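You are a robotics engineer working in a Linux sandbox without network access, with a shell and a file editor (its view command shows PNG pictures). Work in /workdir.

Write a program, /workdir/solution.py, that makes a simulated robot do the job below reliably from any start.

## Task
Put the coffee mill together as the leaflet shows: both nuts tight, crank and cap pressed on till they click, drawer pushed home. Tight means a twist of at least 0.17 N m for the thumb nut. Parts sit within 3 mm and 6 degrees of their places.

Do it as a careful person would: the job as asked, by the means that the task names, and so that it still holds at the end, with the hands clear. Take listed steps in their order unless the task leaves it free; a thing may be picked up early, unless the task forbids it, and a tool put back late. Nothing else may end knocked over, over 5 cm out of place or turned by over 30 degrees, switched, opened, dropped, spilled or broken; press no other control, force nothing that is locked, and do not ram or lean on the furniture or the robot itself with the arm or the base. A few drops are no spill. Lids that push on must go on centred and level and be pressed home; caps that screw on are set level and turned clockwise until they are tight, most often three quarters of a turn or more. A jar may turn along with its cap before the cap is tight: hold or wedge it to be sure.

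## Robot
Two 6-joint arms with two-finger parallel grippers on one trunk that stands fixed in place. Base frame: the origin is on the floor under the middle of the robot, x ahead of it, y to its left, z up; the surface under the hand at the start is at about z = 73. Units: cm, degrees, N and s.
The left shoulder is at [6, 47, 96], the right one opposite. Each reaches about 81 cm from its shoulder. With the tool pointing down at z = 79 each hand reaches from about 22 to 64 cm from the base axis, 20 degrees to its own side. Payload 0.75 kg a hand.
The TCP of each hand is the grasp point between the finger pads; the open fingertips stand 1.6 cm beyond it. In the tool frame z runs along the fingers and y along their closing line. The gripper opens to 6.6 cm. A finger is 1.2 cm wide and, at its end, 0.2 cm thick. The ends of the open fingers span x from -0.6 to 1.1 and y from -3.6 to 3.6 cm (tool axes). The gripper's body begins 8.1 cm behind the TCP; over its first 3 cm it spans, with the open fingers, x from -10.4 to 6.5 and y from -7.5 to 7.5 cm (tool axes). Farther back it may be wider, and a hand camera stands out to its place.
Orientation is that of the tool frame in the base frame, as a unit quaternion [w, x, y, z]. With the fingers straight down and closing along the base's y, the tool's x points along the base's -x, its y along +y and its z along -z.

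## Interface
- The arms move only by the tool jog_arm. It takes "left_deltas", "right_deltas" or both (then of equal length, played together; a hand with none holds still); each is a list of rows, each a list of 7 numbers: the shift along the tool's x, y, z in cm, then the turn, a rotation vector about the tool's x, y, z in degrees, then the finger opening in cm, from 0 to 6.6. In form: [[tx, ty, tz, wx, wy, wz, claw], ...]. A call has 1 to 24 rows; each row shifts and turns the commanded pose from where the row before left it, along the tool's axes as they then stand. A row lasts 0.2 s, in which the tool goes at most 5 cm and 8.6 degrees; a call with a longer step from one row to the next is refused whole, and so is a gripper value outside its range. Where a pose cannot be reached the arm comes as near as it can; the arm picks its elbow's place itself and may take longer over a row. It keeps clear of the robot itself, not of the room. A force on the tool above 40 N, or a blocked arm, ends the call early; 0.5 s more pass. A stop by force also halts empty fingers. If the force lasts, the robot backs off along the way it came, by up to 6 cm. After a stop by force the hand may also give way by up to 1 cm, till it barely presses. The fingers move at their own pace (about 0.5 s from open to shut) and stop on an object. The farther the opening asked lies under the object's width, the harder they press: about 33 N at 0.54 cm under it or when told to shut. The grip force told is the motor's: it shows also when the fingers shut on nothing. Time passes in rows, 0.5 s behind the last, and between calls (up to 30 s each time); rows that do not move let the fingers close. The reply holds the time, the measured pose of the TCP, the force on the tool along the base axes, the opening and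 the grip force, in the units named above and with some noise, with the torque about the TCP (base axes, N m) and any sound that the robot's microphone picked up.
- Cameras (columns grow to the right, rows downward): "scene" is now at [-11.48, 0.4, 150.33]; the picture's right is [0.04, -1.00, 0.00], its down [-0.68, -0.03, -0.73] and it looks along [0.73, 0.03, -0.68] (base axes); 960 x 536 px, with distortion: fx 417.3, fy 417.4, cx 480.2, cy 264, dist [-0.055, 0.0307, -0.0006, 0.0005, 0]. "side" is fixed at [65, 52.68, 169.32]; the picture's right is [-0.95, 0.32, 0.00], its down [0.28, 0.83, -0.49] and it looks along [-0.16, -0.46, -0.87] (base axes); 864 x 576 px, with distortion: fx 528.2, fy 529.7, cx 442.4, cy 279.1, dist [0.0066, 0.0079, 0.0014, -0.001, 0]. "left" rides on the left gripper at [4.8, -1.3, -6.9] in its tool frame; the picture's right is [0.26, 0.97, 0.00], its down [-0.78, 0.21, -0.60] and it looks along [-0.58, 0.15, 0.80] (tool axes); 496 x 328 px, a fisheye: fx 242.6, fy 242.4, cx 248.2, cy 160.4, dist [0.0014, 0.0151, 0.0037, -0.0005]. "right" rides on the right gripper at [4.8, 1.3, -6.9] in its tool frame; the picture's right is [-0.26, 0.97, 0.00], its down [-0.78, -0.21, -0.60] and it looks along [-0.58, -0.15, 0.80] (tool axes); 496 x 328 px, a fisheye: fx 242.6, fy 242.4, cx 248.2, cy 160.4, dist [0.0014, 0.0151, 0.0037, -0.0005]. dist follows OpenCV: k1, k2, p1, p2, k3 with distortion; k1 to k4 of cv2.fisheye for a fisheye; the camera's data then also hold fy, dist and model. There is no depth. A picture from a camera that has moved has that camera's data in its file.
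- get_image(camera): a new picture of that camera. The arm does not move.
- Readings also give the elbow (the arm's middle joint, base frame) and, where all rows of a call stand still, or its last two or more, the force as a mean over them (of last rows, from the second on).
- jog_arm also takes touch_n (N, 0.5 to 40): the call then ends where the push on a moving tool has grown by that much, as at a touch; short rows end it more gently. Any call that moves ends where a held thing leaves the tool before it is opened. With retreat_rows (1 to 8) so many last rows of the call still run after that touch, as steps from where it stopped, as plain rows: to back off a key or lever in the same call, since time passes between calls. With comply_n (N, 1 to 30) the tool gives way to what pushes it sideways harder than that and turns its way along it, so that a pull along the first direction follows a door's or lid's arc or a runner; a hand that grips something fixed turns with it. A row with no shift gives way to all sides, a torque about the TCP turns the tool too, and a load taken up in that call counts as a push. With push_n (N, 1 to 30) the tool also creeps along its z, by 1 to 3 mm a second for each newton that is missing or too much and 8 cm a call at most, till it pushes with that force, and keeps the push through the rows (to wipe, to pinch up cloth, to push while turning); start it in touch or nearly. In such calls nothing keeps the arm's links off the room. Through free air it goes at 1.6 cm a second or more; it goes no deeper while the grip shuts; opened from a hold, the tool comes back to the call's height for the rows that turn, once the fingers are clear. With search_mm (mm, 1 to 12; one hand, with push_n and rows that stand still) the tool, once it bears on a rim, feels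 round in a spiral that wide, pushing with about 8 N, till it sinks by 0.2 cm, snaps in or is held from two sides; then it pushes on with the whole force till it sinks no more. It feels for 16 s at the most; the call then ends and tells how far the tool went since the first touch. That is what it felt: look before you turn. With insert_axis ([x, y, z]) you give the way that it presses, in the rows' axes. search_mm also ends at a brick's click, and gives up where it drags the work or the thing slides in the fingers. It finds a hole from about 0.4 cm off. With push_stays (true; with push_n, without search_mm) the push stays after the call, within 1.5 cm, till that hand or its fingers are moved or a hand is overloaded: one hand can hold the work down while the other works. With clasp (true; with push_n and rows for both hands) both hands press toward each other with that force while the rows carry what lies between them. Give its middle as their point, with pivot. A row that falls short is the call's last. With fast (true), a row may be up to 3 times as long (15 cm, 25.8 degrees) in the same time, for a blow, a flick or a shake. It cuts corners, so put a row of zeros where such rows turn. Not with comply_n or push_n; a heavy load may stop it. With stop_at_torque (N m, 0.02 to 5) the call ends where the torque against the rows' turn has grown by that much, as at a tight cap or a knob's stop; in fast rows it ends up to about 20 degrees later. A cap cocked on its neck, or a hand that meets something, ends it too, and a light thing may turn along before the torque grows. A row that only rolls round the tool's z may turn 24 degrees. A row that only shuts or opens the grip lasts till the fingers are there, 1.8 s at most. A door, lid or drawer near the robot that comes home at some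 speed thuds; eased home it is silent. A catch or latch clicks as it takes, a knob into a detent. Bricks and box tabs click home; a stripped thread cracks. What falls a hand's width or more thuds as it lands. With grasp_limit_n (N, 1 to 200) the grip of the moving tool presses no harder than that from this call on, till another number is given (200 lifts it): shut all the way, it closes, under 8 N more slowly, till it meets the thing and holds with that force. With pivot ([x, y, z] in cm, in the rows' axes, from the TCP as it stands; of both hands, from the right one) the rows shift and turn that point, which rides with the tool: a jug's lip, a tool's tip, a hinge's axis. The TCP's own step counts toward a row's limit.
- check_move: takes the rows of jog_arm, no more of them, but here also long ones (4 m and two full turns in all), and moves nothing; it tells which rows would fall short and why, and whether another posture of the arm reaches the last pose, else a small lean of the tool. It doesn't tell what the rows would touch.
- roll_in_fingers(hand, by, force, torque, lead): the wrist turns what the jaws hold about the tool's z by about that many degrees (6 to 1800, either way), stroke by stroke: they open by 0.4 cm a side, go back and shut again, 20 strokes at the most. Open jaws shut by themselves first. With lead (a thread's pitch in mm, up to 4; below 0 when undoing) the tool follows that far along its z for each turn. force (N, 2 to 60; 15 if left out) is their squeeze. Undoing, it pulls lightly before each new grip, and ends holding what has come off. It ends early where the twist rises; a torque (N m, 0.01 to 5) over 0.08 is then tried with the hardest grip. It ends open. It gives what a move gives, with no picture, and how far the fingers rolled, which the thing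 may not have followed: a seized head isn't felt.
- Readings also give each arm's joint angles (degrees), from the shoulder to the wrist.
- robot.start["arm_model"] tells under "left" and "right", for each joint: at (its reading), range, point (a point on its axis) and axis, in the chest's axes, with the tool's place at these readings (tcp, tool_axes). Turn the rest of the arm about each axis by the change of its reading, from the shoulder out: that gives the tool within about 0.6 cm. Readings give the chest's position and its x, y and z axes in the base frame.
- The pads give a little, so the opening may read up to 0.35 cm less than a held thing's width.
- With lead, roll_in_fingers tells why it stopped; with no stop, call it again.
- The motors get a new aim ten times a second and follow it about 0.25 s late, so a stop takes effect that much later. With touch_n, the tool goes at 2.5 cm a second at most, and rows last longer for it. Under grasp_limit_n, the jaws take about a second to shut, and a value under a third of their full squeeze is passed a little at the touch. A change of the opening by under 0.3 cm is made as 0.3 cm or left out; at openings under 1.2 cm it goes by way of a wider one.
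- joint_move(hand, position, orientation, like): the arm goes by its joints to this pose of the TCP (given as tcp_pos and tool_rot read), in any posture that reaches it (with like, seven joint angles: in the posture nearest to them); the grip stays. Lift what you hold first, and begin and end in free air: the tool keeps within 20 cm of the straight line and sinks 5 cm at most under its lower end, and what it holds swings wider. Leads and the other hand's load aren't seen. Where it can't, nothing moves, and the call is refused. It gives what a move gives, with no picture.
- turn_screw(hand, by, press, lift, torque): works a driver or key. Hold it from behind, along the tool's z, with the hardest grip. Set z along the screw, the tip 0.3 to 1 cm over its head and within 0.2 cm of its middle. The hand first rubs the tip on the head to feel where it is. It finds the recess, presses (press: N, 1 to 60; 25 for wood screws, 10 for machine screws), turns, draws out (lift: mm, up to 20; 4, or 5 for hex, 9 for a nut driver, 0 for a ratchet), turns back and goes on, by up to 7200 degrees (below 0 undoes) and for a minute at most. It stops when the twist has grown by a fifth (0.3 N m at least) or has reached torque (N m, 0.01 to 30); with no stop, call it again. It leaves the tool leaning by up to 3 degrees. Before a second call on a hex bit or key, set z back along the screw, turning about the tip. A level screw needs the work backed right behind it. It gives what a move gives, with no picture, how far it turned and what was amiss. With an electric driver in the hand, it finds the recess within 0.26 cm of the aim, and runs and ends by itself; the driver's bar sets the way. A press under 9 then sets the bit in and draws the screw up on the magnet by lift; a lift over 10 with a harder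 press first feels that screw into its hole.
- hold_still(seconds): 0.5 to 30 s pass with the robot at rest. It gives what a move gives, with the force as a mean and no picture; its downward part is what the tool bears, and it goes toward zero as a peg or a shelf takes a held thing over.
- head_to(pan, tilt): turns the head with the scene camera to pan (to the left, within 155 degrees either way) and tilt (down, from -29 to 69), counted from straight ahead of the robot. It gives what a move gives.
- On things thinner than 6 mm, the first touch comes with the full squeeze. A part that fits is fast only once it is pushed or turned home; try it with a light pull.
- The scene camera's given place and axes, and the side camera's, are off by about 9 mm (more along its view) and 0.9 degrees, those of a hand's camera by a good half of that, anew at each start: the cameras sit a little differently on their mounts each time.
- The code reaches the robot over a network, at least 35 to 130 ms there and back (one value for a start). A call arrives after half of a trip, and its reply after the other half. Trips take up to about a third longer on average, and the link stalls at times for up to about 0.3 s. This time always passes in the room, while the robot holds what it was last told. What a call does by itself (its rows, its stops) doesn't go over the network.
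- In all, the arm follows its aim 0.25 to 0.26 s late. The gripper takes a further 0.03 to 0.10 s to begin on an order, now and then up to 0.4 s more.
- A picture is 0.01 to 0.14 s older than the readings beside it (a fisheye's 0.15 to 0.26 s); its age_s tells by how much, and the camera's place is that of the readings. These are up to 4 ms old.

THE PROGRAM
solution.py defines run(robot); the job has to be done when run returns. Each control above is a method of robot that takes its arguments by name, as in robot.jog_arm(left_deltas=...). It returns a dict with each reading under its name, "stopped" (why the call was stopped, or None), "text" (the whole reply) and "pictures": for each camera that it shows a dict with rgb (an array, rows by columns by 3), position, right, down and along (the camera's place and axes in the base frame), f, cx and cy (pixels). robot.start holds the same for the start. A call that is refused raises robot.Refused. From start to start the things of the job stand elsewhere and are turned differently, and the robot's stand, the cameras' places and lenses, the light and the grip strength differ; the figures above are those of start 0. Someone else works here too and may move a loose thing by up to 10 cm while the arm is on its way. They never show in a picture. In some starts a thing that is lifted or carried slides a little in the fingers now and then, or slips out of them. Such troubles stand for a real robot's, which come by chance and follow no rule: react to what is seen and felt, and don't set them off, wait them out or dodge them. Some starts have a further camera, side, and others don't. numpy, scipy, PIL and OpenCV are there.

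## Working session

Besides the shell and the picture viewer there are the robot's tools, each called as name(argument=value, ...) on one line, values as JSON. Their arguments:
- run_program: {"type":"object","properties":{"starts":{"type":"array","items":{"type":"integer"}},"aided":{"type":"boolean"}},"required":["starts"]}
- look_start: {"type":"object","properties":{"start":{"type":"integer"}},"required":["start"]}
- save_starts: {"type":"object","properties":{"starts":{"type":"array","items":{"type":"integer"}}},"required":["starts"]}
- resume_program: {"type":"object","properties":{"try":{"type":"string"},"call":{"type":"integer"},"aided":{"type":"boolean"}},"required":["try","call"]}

Start 0 reads:
time_s: 0.0
left_tcp_pos: [32.23, 14.49, 102.97]
left_tool_rot: [-0.004, 0.001, 1.0, 0.006]
left_ft_force: [-0.1, -0.1, -0.7]
left_torque: [0.0, 0.04, 0.0]
left_finger_gap: 6.6
left_finger_force: 0.1
left_joint angles: [51.1, 12.1, 0.0, 80.1, -0.1, 88.7, 51.0]
left_elbow: [13.6, 37.59, 124.11]
right_tcp_pos: [35.95, -21.15, 101.44]
right_tool_rot: [-0.005, -0.002, 1.0, -0.005]
right_ft_force: [0.2, 0.8, 0.1]
right_torque: [0.0, -0.01, -0.03]
right_finger_gap: 6.6
right_finger_force: 0.0
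right_joint angles: [40.8, 8.0, 0.0, 88.6, 0.0, 84.3, 40.6]
right_elbow: [13.59, -40.39, 124.9]
chest position: [0.0, -0.0, 95.99]
chest axes: [[1.0, 0.0, 0.0], [0.0, 1.0, 0.0], [0.0, 0.0, 1.0]]
head pan, tilt: [2.5, 42.9]
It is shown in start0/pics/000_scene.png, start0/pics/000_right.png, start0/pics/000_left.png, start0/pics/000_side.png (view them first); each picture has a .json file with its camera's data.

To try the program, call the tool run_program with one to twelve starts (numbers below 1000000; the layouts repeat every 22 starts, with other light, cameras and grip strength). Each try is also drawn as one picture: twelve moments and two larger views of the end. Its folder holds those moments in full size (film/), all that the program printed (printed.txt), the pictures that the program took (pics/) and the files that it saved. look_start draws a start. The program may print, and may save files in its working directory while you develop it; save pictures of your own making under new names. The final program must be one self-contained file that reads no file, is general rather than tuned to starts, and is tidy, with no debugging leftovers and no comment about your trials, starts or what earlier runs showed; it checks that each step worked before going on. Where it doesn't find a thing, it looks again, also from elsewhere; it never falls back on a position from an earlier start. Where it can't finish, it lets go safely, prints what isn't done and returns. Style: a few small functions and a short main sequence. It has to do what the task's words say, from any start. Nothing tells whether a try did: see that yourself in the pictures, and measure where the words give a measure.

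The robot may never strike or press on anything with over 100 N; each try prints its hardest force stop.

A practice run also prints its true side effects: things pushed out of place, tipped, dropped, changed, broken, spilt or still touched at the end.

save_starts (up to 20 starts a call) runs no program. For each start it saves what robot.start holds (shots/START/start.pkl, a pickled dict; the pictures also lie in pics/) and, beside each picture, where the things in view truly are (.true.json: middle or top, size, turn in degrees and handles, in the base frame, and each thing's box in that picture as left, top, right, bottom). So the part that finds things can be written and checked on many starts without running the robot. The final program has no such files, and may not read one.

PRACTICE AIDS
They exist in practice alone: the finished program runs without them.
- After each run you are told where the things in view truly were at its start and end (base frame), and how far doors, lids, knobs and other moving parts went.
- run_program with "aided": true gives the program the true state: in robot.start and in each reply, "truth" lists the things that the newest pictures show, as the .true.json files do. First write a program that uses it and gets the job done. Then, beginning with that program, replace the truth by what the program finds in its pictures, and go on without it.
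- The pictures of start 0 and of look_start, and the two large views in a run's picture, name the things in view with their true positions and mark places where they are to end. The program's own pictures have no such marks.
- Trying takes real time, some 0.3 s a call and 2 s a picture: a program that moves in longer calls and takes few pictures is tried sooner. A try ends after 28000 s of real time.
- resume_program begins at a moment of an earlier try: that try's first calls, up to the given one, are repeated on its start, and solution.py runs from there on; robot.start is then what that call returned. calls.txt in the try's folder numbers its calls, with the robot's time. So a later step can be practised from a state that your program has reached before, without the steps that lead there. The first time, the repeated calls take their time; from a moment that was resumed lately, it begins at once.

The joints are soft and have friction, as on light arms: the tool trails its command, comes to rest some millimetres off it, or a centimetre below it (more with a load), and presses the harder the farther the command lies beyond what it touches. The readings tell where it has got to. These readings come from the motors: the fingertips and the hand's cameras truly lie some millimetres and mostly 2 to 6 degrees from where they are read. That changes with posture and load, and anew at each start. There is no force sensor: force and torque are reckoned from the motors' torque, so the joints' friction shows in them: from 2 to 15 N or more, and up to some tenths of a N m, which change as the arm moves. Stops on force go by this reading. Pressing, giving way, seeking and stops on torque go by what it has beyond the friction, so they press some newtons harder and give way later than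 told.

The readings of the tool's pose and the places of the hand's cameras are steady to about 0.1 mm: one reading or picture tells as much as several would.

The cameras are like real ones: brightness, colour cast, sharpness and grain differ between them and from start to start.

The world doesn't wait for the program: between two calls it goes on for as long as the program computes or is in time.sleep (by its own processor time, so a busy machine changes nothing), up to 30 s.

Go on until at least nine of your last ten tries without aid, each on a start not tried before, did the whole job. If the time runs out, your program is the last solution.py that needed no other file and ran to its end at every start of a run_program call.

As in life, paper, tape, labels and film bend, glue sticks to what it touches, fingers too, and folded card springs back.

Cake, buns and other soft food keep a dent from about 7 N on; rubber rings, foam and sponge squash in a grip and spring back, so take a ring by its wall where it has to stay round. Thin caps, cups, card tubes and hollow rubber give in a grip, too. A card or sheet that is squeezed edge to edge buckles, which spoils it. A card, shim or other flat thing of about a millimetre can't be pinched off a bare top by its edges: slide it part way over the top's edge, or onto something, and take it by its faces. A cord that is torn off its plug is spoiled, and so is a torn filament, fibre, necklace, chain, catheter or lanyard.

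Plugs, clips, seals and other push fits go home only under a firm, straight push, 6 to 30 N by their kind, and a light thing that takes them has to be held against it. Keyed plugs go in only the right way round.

```bash
cd /workdir; ls -laR . | head -60; nproc; free -g; python3 -V; python3 -c "import numpy, scipy, cv2, PIL; print(numpy.__version__, scipy.__version__, cv2.__version__, PIL.__version__)"
```

```text
.:
total 16
drwxr-xr-x  4 agent agent 4096 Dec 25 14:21 .
drwxr-xr-x 22 root  root  4096 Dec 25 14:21 ..
drwxr-xr-x  2 agent agent 4096 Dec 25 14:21 pics
drwxr-xr-x  3 agent agent 4096 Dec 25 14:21 start0

./pics:
total 8
drwxr-xr-x 2 agent agent 4096 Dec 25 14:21 .
drwxr-xr-x 4 agent agent 4096 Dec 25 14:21 ..

./start0:
total 12
drwxr-xr-x 3 agent agent 4096 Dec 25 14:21 .
drwxr-xr-x 4 agent agent 4096 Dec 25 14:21 ..
drwxr-xr-x 2 agent agent 4096 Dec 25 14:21 pics

./start0/pics:
total 1736
drwxr-xr-x 2 agent agent   4096 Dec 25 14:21 .
drwxr-xr-x 3 agent agent   4096 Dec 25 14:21 ..
-rw-r--r-- 1 agent agent    271 Jan  1  1970 000_left.json
-rw-r--r-- 1 agent agent 227175 Jan  1  1970 000_left.png
-rw-r--r-- 1 agent agent    274 Jan  1  1970 000_right.json
-rw-r--r-- 1 agent agent 232826 Jan  1  1970 000_right.png
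-rw-r--r-- 1 agent agent    271 Jan  1  1970 000_scene.json
-rw-r--r-- 1 agent agent 635170 Jan  1  1970 000_scene.png
-rw-r--r-- 1 agent agent    271 Jan  1  1970 000_side.json
-rw-r--r-- 1 agent agent 648465 Jan  1  1970 000_side.png
2
               total        used        free      shared  buff/cache   available
Mem:               3           0           3           0           0           3
Swap:              0           0           0
Python 3.13.15
2.3.5 1.16.1 4.12.0 12.3.0
```

View /workdir/start0/pics/000_scene.png

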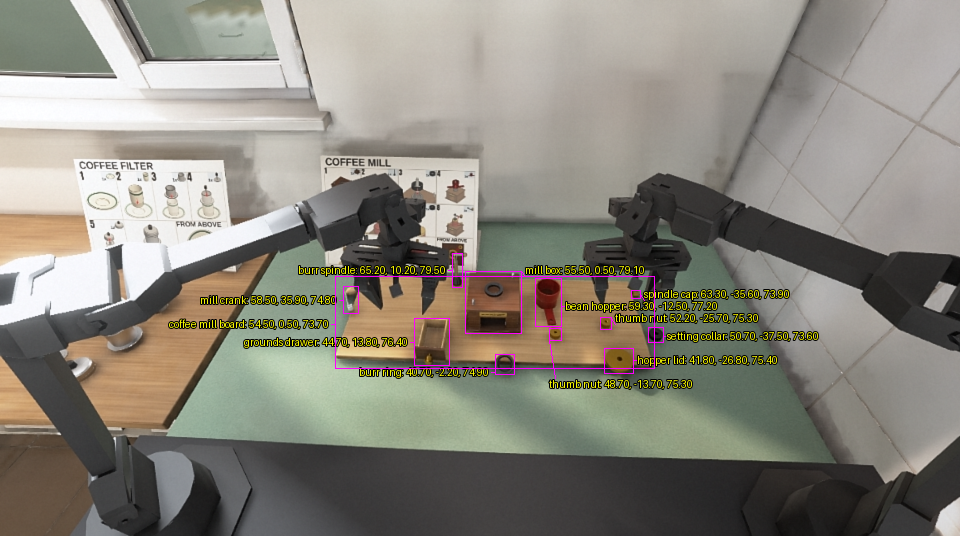

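View /workdir/start0/pics/000_side.png

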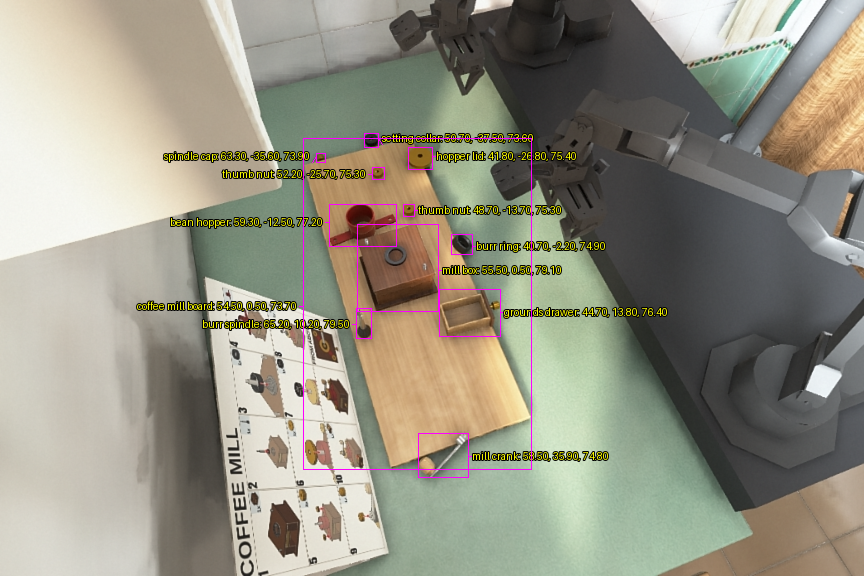

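View /workdir/start0/pics/000_left.png

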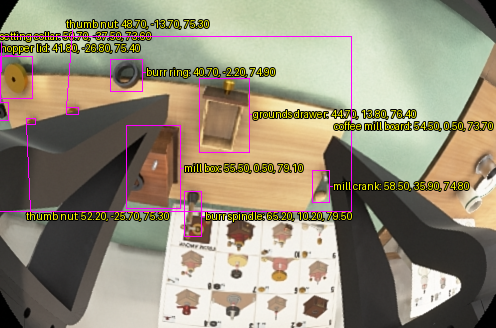

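View /workdir/start0/pics/000_right.png

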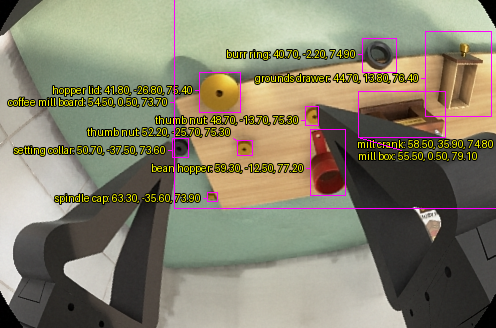

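save_starts(starts=[0,1,2,3,4,5,6,7,8,9,10,11,12,13,14,15,16,17,18,19])

```text
shots/0: start.pkl, pics/000_scene.true.json, pics/000_right.true.json, pics/000_left.true.json, pics/000_side.true.json
shots/1: start.pkl, pics/000_scene.true.json, pics/000_right.true.json, pics/000_left.true.json, pics/000_side.true.json
shots/2: start.pkl, pics/000_scene.true.json, pics/000_right.true.json, pics/000_left.true.json, pics/000_side.true.json
shots/3: start.pkl, pics/000_scene.true.json, pics/000_right.true.json, pics/000_left.true.json, pics/000_side.true.json
shots/4: start.pkl, pics/000_scene.true.json, pics/000_right.true.json, pics/000_left.true.json, pics/000_side.true.json
shots/5: start.pkl, pics/000_scene.true.json, pics/000_right.true.json, pics/000_left.true.json, pics/000_side.true.json
shots/6: start.pkl, pics/000_scene.true.json, pics/000_right.true.json, pics/000_left.true.json, pics/000_side.true.json
shots/7: start.pkl, pics/000_scene.true.json, pics/000_right.true.json, pics/000_left.true.json, pics/000_side.true.json
shots/8: start.pkl, pics/000_scene.true.json, pics/000_right.true.json, pics/000_left.true.json, pics/000_side.true.json
shots/9: start.pkl, pics/000_scene.true.json, pics/000_right.true.json, pics/000_left.true.json, pics/000_side.true.json
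shots/10: start.pkl, pics/000_scene.true.json, pics/000_right.true.json, pics/000_left.true.json, pics/000_side.true.json
shots/11: start.pkl, pics/000_scene.true.json, pics/000_right.true.json, pics/000_left.true.json, pics/000_side.true.json
shots/12: start.pkl, pics/000_scene.true.json, pics/000_right.true.json, pics/000_left.true.json, pics/000_side.true.json
shots/13: start.pkl, pics/000_scene.true.json, pics/000_right.true.json, pics/000_left.true.json, pics/000_side.true.json
shots/14: start.pkl, pics/000_scene.true.json, pics/000_right.true.json, pics/000_left.true.json, pics/000_side.true.json
shots/15: start.pkl, pics/000_scene.true.json, pics/000_right.true.json, pics/000_left.true.json, pics/000_side.true.json
shots/16: start.pkl, pics/000_scene.true.json, pics/000_right.true.json, pics/000_left.true.json, pics/000_side.true.json
shots/17: start.pkl, pics/000_scene.true.json, pics/000_right.true.json, pics/000_left.true.json, pics/000_side.true.json
shots/18: start.pkl, pics/000_scene.true.json, pics/000_right.true.json, pics/000_left.true.json, pics/000_side.true.json
shots/19: start.pkl, pics/000_scene.true.json, pics/000_right.true.json, pics/000_left.true.json, pics/000_side.true.json
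```

```bash
cd /workdir; cat start0/pics/*.json; ls shots shots/0 shots/0/pics; cat shots/0/pics/*scene.true.json
```

```text
{"position": [27.59, 13.24, 109.93], "right": [-0.2555, 0.9667, 0.014], "down": [0.7804, 0.1976, 0.5933], "along": [0.5708, 0.1625, -0.8049], "f": 242.6, "cx": 248.2, "cy": 160.4, "fy": 242.4, "dist": [0.0014, 0.0151, 0.0037, -0.0005], "model": "fisheye", "age_s": 0.225}{"position": [31.28, -19.8, 108.35], "right": [0.2516, 0.9677, -0.0133], "down": [0.7828, -0.1955, 0.5908], "along": [0.5691, -0.1591, -0.8067], "f": 242.6, "cx": 248.2, "cy": 160.4, "fy": 242.4, "dist": [0.0014, 0.0151, 0.0037, -0.0005], "model": "fisheye", "age_s": 0.165}{"position": [-11.48, 0.4, 150.33], "right": [0.0436, -0.999, 0.0], "down": [-0.6801, -0.0297, -0.7325], "along": [0.7318, 0.032, -0.6808], "f": 417.3, "cx": 480.2, "cy": 264.0, "fy": 417.4, "dist": [-0.055, 0.0307, -0.0006, 0.0005, 0], "model": "radial", "age_s": 0.031}{"position": [65.0, 52.68, 169.32], "right": [-0.9467, 0.322, 0.0], "down": [0.2812, 0.8267, -0.4873], "along": [-0.1569, -0.4614, -0.8732], "f": 528.2, "cx": 442.4, "cy": 279.1, "fy": 529.7, "dist": [0.0066, 0.0079, 0.0014, -0.001, 0], "model": "radial", "age_s": 0.063}shots:
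0
1
10
11
12
13
14
15
16
17
18
19
2
3
4
5
6
7
8
9

shots/0:
pics
start.pkl

shots/0/pics:
000_left.json
000_left.png
000_left.true.json
000_right.json
000_right.png
000_right.true.json
000_scene.json
000_scene.png
000_scene.true.json
000_side.json
000_side.png
000_side.true.json
{"time_s": 0.0, "things": [{"name": "burr spindle", "centre": [65.2, 10.2, 79.5], "size": [2.6, 2.6, 10.0], "yaw": -70.0, "tilt": 0, "foot_top_z": [74.5, 84.5], "box": [452, 253, 462, 287]}, {"name": "burr ring", "centre": [40.7, -2.2, 74.9], "size": [4.1, 4.1, 1.6], "yaw": 144.0, "tilt": 38, "foot_top_z": [72.5, 77.2], "box": [495, 354, 514, 374]}, {"name": "bean hopper", "centre": [59.3, -12.5, 77.2], "size": [14.6, 5.7, 5.4], "yaw": -173.0, "tilt": 0, "foot_top_z": [74.5, 79.9], "box": [535, 278, 561, 326]}, {"name": "hopper lid", "centre": [41.8, -26.8, 75.4], "size": [5.6, 5.6, 1.7], "yaw": -149.0, "tilt": 0, "foot_top_z": [74.5, 76.2], "box": [604, 348, 633, 373]}, {"name": "setting collar", "centre": [50.7, -37.5, 73.6], "size": [3.1, 3.1, 1.2], "yaw": -27.0, "tilt": 180, "foot_top_z": [73.0, 74.2], "box": [648, 327, 663, 342]}, {"name": "grounds drawer", "centre": [44.7, 13.8, 76.4], "size": [6.6, 11.3, 3.9], "yaw": -93.0, "tilt": 0, "foot_top_z": [74.5, 78.4], "box": [414, 318, 449, 365]}, {"name": "thumb nut", "centre": [48.7, -13.7, 75.3], "size": [2.4, 2.4, 1.6], "yaw": -56.0, "tilt": 0, "foot_top_z": [74.5, 76.1], "box": [549, 328, 561, 340]}, {"name": "thumb nut", "centre": [52.2, -25.7, 75.3], "size": [2.4, 2.4, 1.6], "yaw": 2.0, "tilt": 0, "foot_top_z": [74.5, 76.1], "box": [600, 317, 611, 329]}, {"name": "mill crank", "centre": [58.5, 35.9, 74.8], "size": [9.4, 2.4, 3.3], "yaw": 25.0, "tilt": 85, "foot_top_z": [72.6, 77.1], "box": [343, 286, 358, 313]}, {"name": "spindle cap", "centre":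 [63.3, -35.6, 73.9], "size": [1.8, 1.8, 1.8], "yaw": 179.0, "tilt": 90, "foot_top_z": [72.6, 75.1], "box": [631, 290, 640, 298]}, {"name": "mill box", "centre": [55.5, 0.5, 79.1], "size": [12.8, 12.8, 9.3], "yaw": -90.0, "tilt": 0, "foot_top_z": [74.5, 83.8], "box": [465, 271, 521, 333]}, {"name": "coffee mill board", "centre": [54.5, 0.5, 73.7], "size": [70.0, 26.0, 1.5], "yaw": -90.0, "tilt": 0, "foot_top_z": [73.0, 74.5], "box": [335, 276, 654, 368]}]}
```

save_starts(starts=[20,21,22,23,24,25,26,27,28,29,30,31,32,33,34,35,36,37,38,39])

```text
shots/20: start.pkl, pics/000_scene.true.json, pics/000_right.true.json, pics/000_left.true.json, pics/000_side.true.json
shots/21: start.pkl, pics/000_scene.true.json, pics/000_right.true.json, pics/000_left.true.json, pics/000_side.true.json
shots/22: start.pkl, pics/000_scene.true.json, pics/000_right.true.json, pics/000_left.true.json, pics/000_side.true.json
shots/23: start.pkl, pics/000_scene.true.json, pics/000_right.true.json, pics/000_left.true.json, pics/000_side.true.json
shots/24: start.pkl, pics/000_scene.true.json, pics/000_right.true.json, pics/000_left.true.json, pics/000_side.true.json
shots/25: start.pkl, pics/000_scene.true.json, pics/000_right.true.json, pics/000_left.true.json, pics/000_side.true.json
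shots/26: start.pkl, pics/000_scene.true.json, pics/000_right.true.json, pics/000_left.true.json, pics/000_side.true.json
shots/27: start.pkl, pics/000_scene.true.json, pics/000_right.true.json, pics/000_left.true.json, pics/000_side.true.json
shots/28: start.pkl, pics/000_scene.true.json, pics/000_right.true.json, pics/000_left.true.json, pics/000_side.true.json
shots/29: start.pkl, pics/000_scene.true.json, pics/000_right.true.json, pics/000_left.true.json, pics/000_side.true.json
shots/30: start.pkl, pics/000_scene.true.json, pics/000_right.true.json, pics/000_left.true.json, pics/000_side.true.json
shots/31: start.pkl, pics/000_scene.true.json, pics/000_right.true.json, pics/000_left.true.json, pics/000_side.true.json
shots/32: start.pkl, pics/000_scene.true.json, pics/000_right.true.json, pics/000_left.true.json, pics/000_side.true.json
shots/33: start.pkl, pics/000_scene.true.json, pics/000_right.true.json, pics/000_left.true.json, pics/000_side.true.json
shots/34: start.pkl, pics/000_scene.true.json, pics/000_right.true.json, pics/000_left.true.json, pics/000_side.true.json
shots/35: start.pkl, pics/000_scene.true.json, pics/000_right.true.json, pics/000_left.true.json, pics/000_side.true.json
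shots/36: start.pkl, pics/000_scene.true.json, pics/000_right.true.json, pics/000_left.true.json, pics/000_side.true.json
shots/37: start.pkl, pics/000_scene.true.json, pics/000_right.true.json, pics/000_left.true.json, pics/000_side.true.json
shots/38: start.pkl, pics/000_scene.true.json, pics/000_right.true.json, pics/000_left.true.json, pics/000_side.true.json
shots/39: start.pkl, pics/000_scene.true.json, pics/000_right.true.json, pics/000_left.true.json, pics/000_side.true.json
```

```bash
cd /workdir; cat > dump.py <<'E'
import json,glob,sys
for s in range(int(sys.argv[1]),int(sys.argv[2])):
    seen={}
    for f in sorted(glob.glob(f'shots/{s}/pics/*.true.json')):
        for t in json.load(open(f))['things']:
            seen[(t['name'],tuple(t['centre']))]=t
    print('--',s)
    for k,t in sorted(seen.items()):
        print('  %-18s'%t['name'],t['centre'],t['size'],t['yaw'],t['tilt'],t['foot_top_z'],{a:b for a,b in t.items() if a not in('name','centre','size','yaw','tilt','foot_top_z','box')} or '')
E
python3 dump.py 0 12; python3 -c "
import pickle
d=pickle.load(open('shots/0/start.pkl','rb'))
for k,v in d.items():
    if k!='pictures': print(k,':',v)
    else:
        for c,p in v.items(): print(c,{a:(b if a!='rgb' else b.shape) for a,b in p.items()})
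"
```

```text
-- 0
  bean hopper        [59.3, -12.5, 77.2] [14.6, 5.7, 5.4] -173.0 0 [74.5, 79.9] 
  burr ring          [40.7, -2.2, 74.9] [4.1, 4.1, 1.6] 144.0 38 [72.5, 77.2] 
  burr spindle       [65.2, 10.2, 79.5] [2.6, 2.6, 10.0] -70.0 0 [74.5, 84.5] 
  coffee mill board  [54.5, 0.5, 73.7] [70.0, 26.0, 1.5] -90.0 0 [73.0, 74.5] 
  grounds drawer     [44.7, 13.8, 76.4] [6.6, 11.3, 3.9] -93.0 0 [74.5, 78.4] 
  hopper lid         [41.8, -26.8, 75.4] [5.6, 5.6, 1.7] -149.0 0 [74.5, 76.2] 
  mill box           [55.5, 0.5, 79.1] [12.8, 12.8, 9.3] -90.0 0 [74.5, 83.8] 
  mill crank         [58.5, 35.9, 74.8] [9.4, 2.4, 3.3] 25.0 85 [72.6, 77.1] 
  setting collar     [50.7, -37.5, 73.6] [3.1, 3.1, 1.2] -27.0 180 [73.0, 74.2] 
  spindle cap        [63.3, -35.6, 73.9] [1.8, 1.8, 1.8] 179.0 90 [72.6, 75.1] 
  thumb nut          [48.7, -13.7, 75.3] [2.4, 2.4, 1.6] -56.0 0 [74.5, 76.1] 
  thumb nut          [52.2, -25.7, 75.3] [2.4, 2.4, 1.6] 2.0 0 [74.5, 76.1] 
-- 1
  bean hopper        [54.5, -19.5, 77.2] [14.6, 5.7, 5.4] 0.0 0 [74.5, 79.9] 
  burr ring          [50.8, 29.4, 75.3] [4.1, 4.1, 1.6] 32.0 0 [74.5, 76.1] 
  burr spindle       [62.4, 26.7, 79.5] [2.6, 2.6, 10.0] -98.0 0 [74.5, 84.5] 
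  coffee mill board  [54.5, -4.5, 73.7] [70.0, 26.0, 1.5] -90.0 0 [73.0, 74.5] 
  grounds drawer     [39.9, 14.0, 76.0] [6.6, 11.3, 3.9] 177.0 22 [72.8, 79.1] 
  hopper lid         [68.4, -28.9, 74.9] [5.6, 5.6, 1.7] 98.0 32 [72.5, 77.4] 
  mill box           [55.5, -4.5, 79.1] [12.8, 12.8, 9.3] -90.0 0 [74.5, 83.8] 
  mill crank         [56.9, 33.1, 74.9] [9.4, 2.4, 3.3] -75.0 86 [72.6, 77.2] 
  setting collar     [40.6, -19.6, 74.5] [3.1, 3.1, 1.2] 63.0 42 [72.6, 76.4] 
  spindle cap        [42.7, -32.5, 75.4] [1.8, 1.8, 1.8] -120.0 0 [74.5, 76.3] 
  thumb nut          [44.5, -28.2, 75.3] [2.4, 2.4, 1.6] -166.0 0 [74.5, 76.1] 
  thumb nut          [58.6, -38.0, 75.3] [2.4, 2.4, 1.6] 157.0 0 [74.5, 76.1] 
-- 2
  bean hopper        [54.5, -14.5, 77.2] [14.6, 5.7, 5.4] 0.0 0 [74.5, 79.9] 
  burr ring          [52.8, 24.7, 75.3] [4.1, 4.1, 1.6] 73.0 0 [74.5, 76.1] 
  burr spindle       [66.4, 23.8, 79.5] [2.6, 2.6, 10.0] 142.0 0 [74.5, 84.5] 
  coffee mill board  [54.5, 0.5, 73.7] [70.0, 26.0, 1.5] -90.0 0 [73.0, 74.5] 
  grounds drawer     [39.8, 4.0, 76.1] [6.6, 11.3, 3.9] -26.0 15 [72.7, 79.4] 
  hopper lid         [67.0, -23.7, 75.4] [5.6, 5.6, 1.7] 80.0 0 [74.5, 76.2] 
  mill box           [55.5, 0.5, 79.1] [12.8, 12.8, 9.3] -90.0 0 [74.5, 83.8] 
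  mill crank         [55.3, 38.6, 74.6] [9.4, 2.4, 3.3] -14.0 0 [73.0, 76.3] 
  setting collar     [42.4, -12.7, 75.1] [3.1, 3.1, 1.2] -35.0 0 [74.5, 75.7] 
  spindle cap        [49.6, -9.0, 75.4] [1.8, 1.8, 1.8] -130.0 0 [74.5, 76.3] 
  thumb nut          [53.2, -27.4, 75.3] [2.4, 2.4, 1.6] -16.0 0 [74.5, 76.1] 
  thumb nut          [62.3, -29.7, 75.3] [2.4, 2.4, 1.6] -167.0 0 [74.5, 76.1] 
-- 3
  bean hopper        [51.0, -22.5, 77.2] [14.6, 5.7, 5.4] 166.0 0 [74.5, 79.9] 
  burr ring          [41.6, 13.7, 75.3] [4.1, 4.1, 1.6] 161.0 0 [74.5, 76.1] 
  burr spindle       [65.2, 13.4, 79.5] [2.6, 2.6, 10.0] -159.0 0 [74.5, 84.5] 
  coffee mill board  [54.5, -9.5, 73.7] [70.0, 26.0, 1.5] -90.0 0 [73.0, 74.5] 
  grounds drawer     [41.7, -6.2, 76.4] [6.6, 11.3, 3.9] 1.0 0 [74.5, 78.4] 
  hopper lid         [62.5, -45.5, 74.9] [5.6, 5.6, 1.7] 142.0 29 [72.2, 77.6] 
  mill box           [55.5, -9.5, 79.1] [12.8, 12.8, 9.3] -90.0 0 [74.5, 83.8] 
  mill crank         [58.4, 20.7, 75.6] [9.4, 2.4, 3.3] 95.0 85 [74.3, 77.0] 
  setting collar     [66.8, -19.7, 75.1] [3.1, 3.1, 1.2] 59.0 0 [74.5, 75.7] 
  spindle cap        [55.1, -38.9, 75.4] [1.8, 1.8, 1.8] -163.0 0 [74.5, 76.3] 
  thumb nut          [45.4, -39.9, 75.3] [2.4, 2.4, 1.6] -77.0 0 [74.5, 76.1] 
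  thumb nut          [61.5, -32.2, 75.3] [2.4, 2.4, 1.6] 45.0 0 [74.5, 76.1] 
-- 4
  bean hopper        [54.5, -14.5, 77.2] [14.6, 5.7, 5.4] 0.0 0 [74.5, 79.9] 
  burr ring          [52.4, 17.1, 75.3] [4.1, 4.1, 1.6] 165.0 0 [74.5, 76.1] 
  burr spindle       [63.1, 30.9, 79.5] [2.6, 2.6, 10.0] -25.0 0 [74.5, 84.5] 
  coffee mill board  [54.5, 0.5, 73.7] [70.0, 26.0, 1.5] -90.0 0 [73.0, 74.5] 
  grounds drawer     [40.2, 12.3, 76.2] [6.6, 11.3, 3.9] 136.0 13 [72.9, 79.5] 
  hopper lid         [65.4, -22.4, 75.4] [5.6, 5.6, 1.7] 101.0 0 [74.5, 76.2] 
  mill box           [55.5, 0.5, 79.1] [12.8, 12.8, 9.3] -90.0 0 [74.5, 83.8] 
  mill crank         [53.8, 26.0, 75.6] [9.4, 2.4, 3.3] 140.0 85 [74.3, 77.0] 
  setting collar     [53.6, -29.9, 75.1] [3.1, 3.1, 1.2] -69.0 0 [74.5, 75.7] 
  spindle cap        [43.8, -4.3, 75.4] [1.8, 1.8, 1.8] -162.0 0 [74.5, 76.3] 
  thumb nut          [42.8, -22.9, 75.3] [2.4, 2.4, 1.6] 58.0 0 [74.5, 76.1] 
  thumb nut          [43.9, -8.5, 75.3] [2.4, 2.4, 1.6] -15.0 0 [74.5, 76.1] 
-- 5
  bean hopper        [39.6, -17.9, 76.6] [14.6, 5.7, 5.4] -78.0 26 [72.2, 80.9] 
  burr ring          [40.7, 19.6, 74.9] [4.1, 4.1, 1.6] -65.0 38 [72.5, 77.2] 
  burr spindle       [55.7, 34.1, 79.5] [2.6, 2.6, 10.0] -9.0 0 [74.5, 84.5] 
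  coffee mill board  [54.5, 0.5, 73.7] [70.0, 26.0, 1.5] -90.0 0 [73.0, 74.5] 
  grounds drawer     [51.4, 13.4, 76.4] [6.6, 11.3, 3.9] -90.0 0 [74.5, 78.4] 
  hopper lid         [64.7, -29.5, 75.4] [5.6, 5.6, 1.7] 37.0 0 [74.5, 76.2] 
  mill box           [55.5, 0.5, 79.1] [12.8, 12.8, 9.3] -90.0 0 [74.5, 83.8] 
  mill crank         [53.4, 28.2, 75.6] [9.4, 2.4, 3.3] -164.0 85 [74.3, 77.0] 
  setting collar     [42.6, -33.3, 75.1] [3.1, 3.1, 1.2] -156.0 0 [74.5, 75.7] 
  spindle cap        [67.2, -14.6, 75.4] [1.8, 1.8, 1.8] -165.0 0 [74.5, 76.3] 
  thumb nut          [45.9, -6.4, 75.3] [2.4, 2.4, 1.6] -33.0 0 [74.5, 76.1] 
  thumb nut          [57.2, -30.0, 75.3] [2.4, 2.4, 1.6] -128.0 0 [74.5, 76.1] 
-- 6
  bean hopper        [57.9, -13.9, 77.2] [14.6, 5.7, 5.4] -6.0 0 [74.5, 79.9] 
  burr ring          [42.0, 5.0, 75.3] [4.1, 4.1, 1.6] 9.0 0 [74.5, 76.1] 
  burr spindle       [61.7, 28.5, 79.5] [2.6, 2.6, 10.0] 180.0 0 [74.5, 84.5] 
  coffee mill board  [54.5, 0.5, 73.7] [70.0, 26.0, 1.5] -90.0 0 [73.0, 74.5] 
  grounds drawer     [53.1, 19.9, 76.4] [6.6, 11.3, 3.9] 106.0 0 [74.5, 78.4] 
  hopper lid         [64.5, -34.2, 75.4] [5.6, 5.6, 1.7] -72.0 0 [74.5, 76.2] 
  mill box           [55.5, 0.5, 79.1] [12.8, 12.8, 9.3] -90.0 0 [74.5, 83.8] 
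  mill crank         [53.7, 30.0, 76.1] [9.4, 2.4, 3.3] 0.0 0 [74.5, 77.8] 
  setting collar     [40.4, -4.0, 74.4] [3.1, 3.1, 1.2] -97.0 36 [72.9, 75.9] 
  spindle cap        [47.7, -15.9, 75.4] [1.8, 1.8, 1.8] -110.0 0 [74.5, 76.3] 
  thumb nut          [49.5, -26.2, 75.3] [2.4, 2.4, 1.6] -137.0 0 [74.5, 76.1] 
  thumb nut          [65.3, -23.2, 75.3] [2.4, 2.4, 1.6] 35.0 0 [74.5, 76.1] 
-- 7
  bean hopper        [54.5, -19.5, 77.2] [14.6, 5.7, 5.4] 0.0 0 [74.5, 79.9] 
  burr ring          [45.3, 21.1, 75.3] [4.1, 4.1, 1.6] -176.0 0 [74.5, 76.1] 
  burr spindle       [59.3, 32.4, 78.0] [2.6, 2.6, 10.0] -7.0 0 [73.0, 83.0] 
  coffee mill board  [54.5, -4.5, 73.7] [70.0, 26.0, 1.5] -90.0 0 [73.0, 74.5] 
  grounds drawer     [40.1, 10.7, 76.1] [6.6, 11.3, 3.9] -133.0 15 [72.6, 79.7] 
  hopper lid         [68.4, -32.2, 74.9] [5.6, 5.6, 1.7] -63.0 32 [72.2, 77.7] 
  mill box           [55.5, -4.5, 79.1] [12.8, 12.8, 9.3] -90.0 0 [74.5, 83.8] 
  mill crank         [58.6, 21.0, 75.6] [9.4, 2.4, 3.3] 86.0 85 [74.3, 77.0] 
  setting collar     [48.8, -37.4, 75.1] [3.1, 3.1, 1.2] 96.0 0 [74.5, 75.7] 
  spindle cap        [59.0, -34.9, 75.4] [1.8, 1.8, 1.8] -142.0 0 [74.5, 76.3] 
  thumb nut          [37.9, -15.5, 73.8] [2.4, 2.4, 1.6] -91.0 180 [73.0, 74.6] 
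  thumb nut          [67.1, -20.8, 75.3] [2.4, 2.4, 1.6] -102.0 0 [74.5, 76.1] 
-- 8
  bean hopper        [54.0, -10.3, 77.2] [14.6, 5.7, 5.4] 179.0 0 [74.5, 79.9] 
  burr ring          [40.5, 19.9, 74.8] [4.1, 4.1, 1.6] -160.0 32 [72.8, 76.8] 
  burr spindle       [60.3, 25.4, 79.5] [2.6, 2.6, 10.0] 105.0 0 [74.5, 84.5] 
  coffee mill board  [54.5, 0.5, 73.7] [70.0, 26.0, 1.5] -90.0 0 [73.0, 74.5] 
  grounds drawer     [42.3, 0.3, 76.4] [6.6, 11.3, 3.9] -10.0 0 [74.5, 78.4] 
  hopper lid         [67.4, -17.0, 75.3] [5.6, 5.6, 1.7] -158.0 0 [74.5, 76.2] 
  mill box           [55.5, 0.5, 79.1] [12.8, 12.8, 9.3] -90.0 0 [74.5, 83.8] 
  mill crank         [51.3, 37.7, 75.6] [9.4, 2.4, 3.3] 89.0 14 [72.9, 78.4] 
  setting collar     [53.7, -26.8, 75.1] [3.1, 3.1, 1.2] -90.0 0 [74.5, 75.7] 
  spindle cap        [43.7, -26.5, 75.4] [1.8, 1.8, 1.8] -40.0 0 [74.5, 76.3] 
  thumb nut          [40.4, -14.8, 74.0] [2.4, 2.4, 1.6] 87.0 40 [72.6, 75.4] 
  thumb nut          [52.3, -37.9, 73.8] [2.4, 2.4, 1.6] 120.0 180 [73.0, 74.6] 
-- 9
  bean hopper        [54.5, -19.5, 77.2] [14.6, 5.7, 5.4] 0.0 0 [74.5, 79.9] 
  burr ring          [51.4, 6.1, 75.3] [4.1, 4.1, 1.6] -105.0 0 [74.5, 76.1] 
  burr spindle       [65.5, 24.0, 79.5] [2.6, 2.6, 10.0] 1.0 0 [74.5, 84.5] 
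  coffee mill board  [54.5, -4.5, 73.7] [70.0, 26.0, 1.5] -90.0 0 [73.0, 74.5] 
  grounds drawer     [42.1, 18.6, 76.4] [6.6, 11.3, 3.9] 167.0 0 [74.5, 78.4] 
  hopper lid         [42.0, -24.4, 75.4] [5.6, 5.6, 1.7] -27.0 0 [74.5, 76.2] 
  mill box           [55.5, -4.5, 79.1] [12.8, 12.8, 9.3] -90.0 0 [74.5, 83.8] 
  mill crank         [54.6, 27.8, 75.4] [9.4, 2.4, 3.3] -59.0 85 [73.7, 77.1] 
  setting collar     [42.7, -37.8, 75.1] [3.1, 3.1, 1.2] -78.0 0 [74.5, 75.7] 
  spindle cap        [63.9, -27.9, 75.4] [1.8, 1.8, 1.8] 104.0 0 [74.5, 76.3] 
  thumb nut          [42.3, -6.9, 75.3] [2.4, 2.4, 1.6] -63.0 0 [74.5, 76.1] 
  thumb nut          [64.0, -35.4, 75.3] [2.4, 2.4, 1.6] -116.0 0 [74.5, 76.1] 
-- 10
  bean hopper        [40.8, -19.5, 77.1] [14.6, 5.7, 5.4] -17.0 12 [72.9, 81.3] 
  burr ring          [43.9, 29.2, 75.3] [4.1, 4.1, 1.6] -117.0 0 [74.5, 76.1] 
  burr spindle       [58.2, 34.5, 79.5] [2.6, 2.6, 10.0] -148.0 0 [74.5, 84.5] 
  coffee mill board  [54.5, 0.5, 73.7] [70.0, 26.0, 1.5] -90.0 0 [73.0, 74.5] 
  coffee mill leaflet [79.6, 19.1, 86.3] [42.0, 19.3, 26.5] -92.0 0 [73.0, 99.5] 
  grounds drawer     [41.1, 1.8, 76.4] [6.6, 11.3, 3.9] 102.0 14 [73.0, 79.9] 
  hopper lid         [58.7, -33.6, 75.4] [5.6, 5.6, 1.7] -87.0 0 [74.5, 76.2] 
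  mill box           [55.5, 0.5, 79.1] [12.8, 12.8, 9.3] -90.0 0 [74.5, 83.8] 
  mill crank         [55.5, 21.0, 75.6] [9.4, 2.4, 3.3] -102.0 85 [74.3, 77.0] 
  setting collar     [50.2, -36.1, 74.5] [3.1, 3.1, 1.2] 87.0 90 [73.0, 76.1] 
  spindle cap        [42.4, -27.5, 75.4] [1.8, 1.8, 1.8] -179.0 0 [74.5, 76.3] 
  thumb nut          [43.2, -8.8, 75.3] [2.4, 2.4, 1.6] -93.0 0 [74.5, 76.1] 
  thumb nut          [68.5, -18.9, 74.0] [2.4, 2.4, 1.6] -39.0 42 [72.3, 75.7] 
-- 11
  bean hopper        [56.2, -15.9, 77.2] [14.6, 5.7, 5.4] -177.0 0 [74.5, 79.9] 
  burr ring          [48.1, 29.2, 75.3] [4.1, 4.1, 1.6] 78.0 0 [74.5, 76.1] 
  burr spindle       [54.8, 13.2, 79.5] [2.6, 2.6, 10.0] -40.0 0 [74.5, 84.5] 
  coffee mill board  [54.5, -4.5, 73.7] [70.0, 26.0, 1.5] -90.0 0 [73.0, 74.5] 
  grounds drawer     [42.6, -1.5, 76.4] [6.6, 11.3, 3.9] -5.0 0 [74.5, 78.4] 
  hopper lid         [41.7, -27.4, 75.4] [5.6, 5.6, 1.7] -54.0 0 [74.5, 76.2] 
  mill box           [55.5, -4.5, 79.1] [12.8, 12.8, 9.3] -90.0 0 [74.5, 83.8] 
  mill crank         [57.1, 24.1, 75.6] [9.4, 2.4, 3.3] -73.0 85 [74.3, 77.0] 
  setting collar     [61.8, -36.1, 75.1] [3.1, 3.1, 1.2] -151.0 0 [74.5, 75.7] 
  spindle cap        [56.0, -26.9, 75.4] [1.8, 1.8, 1.8] -64.0 0 [74.5, 76.3] 
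  thumb nut          [49.6, -26.0, 75.3] [2.4, 2.4, 1.6] -120.0 0 [74.5, 76.1] 
  thumb nut          [54.5, -35.0, 75.3] [2.4, 2.4, 1.6] -65.0 0 [74.5, 76.1] 
stopped : None
text : time_s: 0.0
left_tcp_pos: [32.23, 14.49, 102.97]
left_tool_rot: [-0.004, 0.001, 1.0, 0.006]
left_ft_force: [-0.1, -0.1, -0.7]
left_torque: [0.0, 0.04, 0.0]
left_finger_gap: 6.6
left_finger_force: 0.1
left_joint angles: [51.1, 12.1, 0.0, 80.1, -0.1, 88.7, 51.0]
left_elbow: [13.6, 37.59, 124.11]
right_tcp_pos: [35.95, -21.15, 101.44]
right_tool_rot: [-0.005, -0.002, 1.0, -0.005]
right_ft_force: [0.2, 0.8, 0.1]
right_torque: [0.0, -0.01, -0.03]
right_finger_gap: 6.6
right_finger_force: 0.0
right_joint angles: [40.8, 8.0, 0.0, 88.6, 0.0, 84.3, 40.6]
right_elbow: [13.59, -40.39, 124.9]
chest position: [0.0, -0.0, 95.99]
chest axes: [[1.0, 0.0, 0.0], [0.0, 1.0, 0.0], [0.0, 0.0, 1.0]]
head pan, tilt: [2.5, 42.9]
time_s : 0.0
left_tcp_pos : [32.23, 14.49, 102.97]
left_tool_rot : [-0.004, 0.001, 1.0, 0.006]
left_ft_force : [-0.1, -0.1, -0.7]
left_torque : [0.0, 0.04, 0.0]
left_finger_gap : 6.6
left_finger_force : 0.1
left_joint angles : [51.1, 12.1, 0.0, 80.1, -0.1, 88.7, 51.0]
left_elbow : [13.6, 37.59, 124.11]
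right_tcp_pos : [35.95, -21.15, 101.44]
right_tool_rot : [-0.005, -0.002, 1.0, -0.005]
right_ft_force : [0.2, 0.8, 0.1]
right_torque : [0.0, -0.01, -0.03]
right_finger_gap : 6.6
right_finger_force : 0.0
right_joint angles : [40.8, 8.0, 0.0, 88.6, 0.0, 84.3, 40.6]
right_elbow : [13.59, -40.39, 124.9]
chest position : [0.0, -0.0, 95.99]
chest axes : [[1.0, 0.0, 0.0], [0.0, 1.0, 0.0], [0.0, 0.0, 1.0]]
head pan, tilt : [2.5, 42.9]
scene {'position': array([-11.48,   0.4 , 150.33]), 'right': array([ 0.0436, -0.999 ,  0.    ]), 'down': array([-0.6801, -0.0297, -0.7325]), 'along': array([ 0.7318,  0.032 , -0.6808]), 'f': 417.3, 'cx': 480.2, 'cy': 264.0, 'fy': 417.4, 'dist': array([-0.055 ,  0.0307, -0.0006,  0.0005,  0.    ]), 'model': 'radial', 'age_s': 0.031, 'rgb': (536, 960, 3)}
right {'position': array([ 31.28, -19.8 , 108.35]), 'right': array([ 0.2516,  0.9677, -0.0133]), 'down': array([ 0.7828, -0.1955,  0.5908]), 'along': array([ 0.5691, -0.1591, -0.8067]), 'f': 242.6, 'cx': 248.2, 'cy': 160.4, 'fy': 242.4, 'dist': array([ 0.0014,  0.0151,  0.0037, -0.0005]), 'model': 'fisheye', 'age_s': 0.165, 'rgb': (328, 496, 3)}
left {'position': array([ 27.59,  13.24, 109.93]), 'right': array([-0.2555,  0.9667,  0.014 ]), 'down': array([0.7804, 0.1976, 0.5933]), 'along': array([ 0.5708,  0.1625, -0.8049]), 'f': 242.6, 'cx': 248.2, 'cy': 160.4, 'fy': 242.4, 'dist': array([ 0.0014,  0.0151,  0.0037, -0.0005]), 'model': 'fisheye', 'age_s': 0.225, 'rgb': (328, 496, 3)}
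side {'position': array([ 65.  ,  52.68, 169.32]), 'right': array([-0.9467,  0.322 ,  0.    ]), 'down': array([ 0.2812,  0.8267, -0.4873]), 'along': array([-0.1569, -0.4614, -0.8732]), 'f': 528.2, 'cx': 442.4, 'cy': 279.1, 'fy': 529.7, 'dist': array([ 0.0066,  0.0079,  0.0014, -0.001 ,  0.    ]), 'model': 'radial', 'age_s': 0.063, 'rgb': (576, 864, 3)}
arm_model : {'left': {'at': [51.12, 12.06, 0.0, 80.14, -0.08, 88.69, 50.98], 'range': [[-175.0, 175.0], [-104.0, 70.0], [0.0, 0.0], [2.0, 178.0], [-175.0, 175.0], [-105.0, 126.0], [-175.0, 175.0]], 'point': [[6.0, 47.0, -4.8], [6.0, 47.0, 0.0], [6.0, 47.0, 0.0], [13.59, 37.59, 28.09], [26.13, 22.03, 27.33], [32.41, 14.25, 26.94], [32.32, 14.39, 16.47]], 'axis': [[0.0, 0.0, -1.0], [0.7785, 0.6277, 0.0], [0.0, 0.0, 0.0], [0.7785, 0.6277, 0.0], [-0.6272, 0.7779, 0.0384], [0.7785, 0.6276, 0.0015], [0.0086, -0.013, 0.9999]], 'slides': [False, False, False, False, False, False, False], 'tcp': [32.24, 14.51, 6.97], 'tool_axes': [[-1.0, 0.0016, 0.0078], [0.0017, 0.9999, 0.013], [-0.0078, 0.013, -0.9999]]}, 'right': {'at': [40.8, 8.03, 0.0, 88.59, 0.0, 84.25, 40.58], 'range': [[-175.0, 175.0], [-104.0, 70.0], [0.0, 0.0], [2.0, 178.0], [-175.0, 175.0], [-105.0, 126.0], [-175.0, 175.0]], 'point': [[6.0, -47.0, -4.81], [6.0, -47.0, 0.0], [6.0, -47.0, 0.0], [13.64, -40.41, 28.87], [28.68, -27.43, 26.57], [36.2, -20.94, 25.41], [36.08, -21.04, 14.94]], 'axis': [[0.0, 0.0, 1.0], [-0.6534, 0.757, 0.0], [0.0, 0.0, 0.0], [-0.6534, 0.757, 0.0], [0.752, 0.649, -0.1153], [-0.6534, 0.757, -0.0001], [-0.0115, -0.01, -0.9999]], 'slides': [False, False, False, False, False, False, False], 'tcp': [35.97, -21.14, 5.44], 'tool_axes': [[-0.9999, -0.003, 0.0107], [-0.0031, 0.9999, -0.01], [-0.0107, -0.01, -0.9999]]}}
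```

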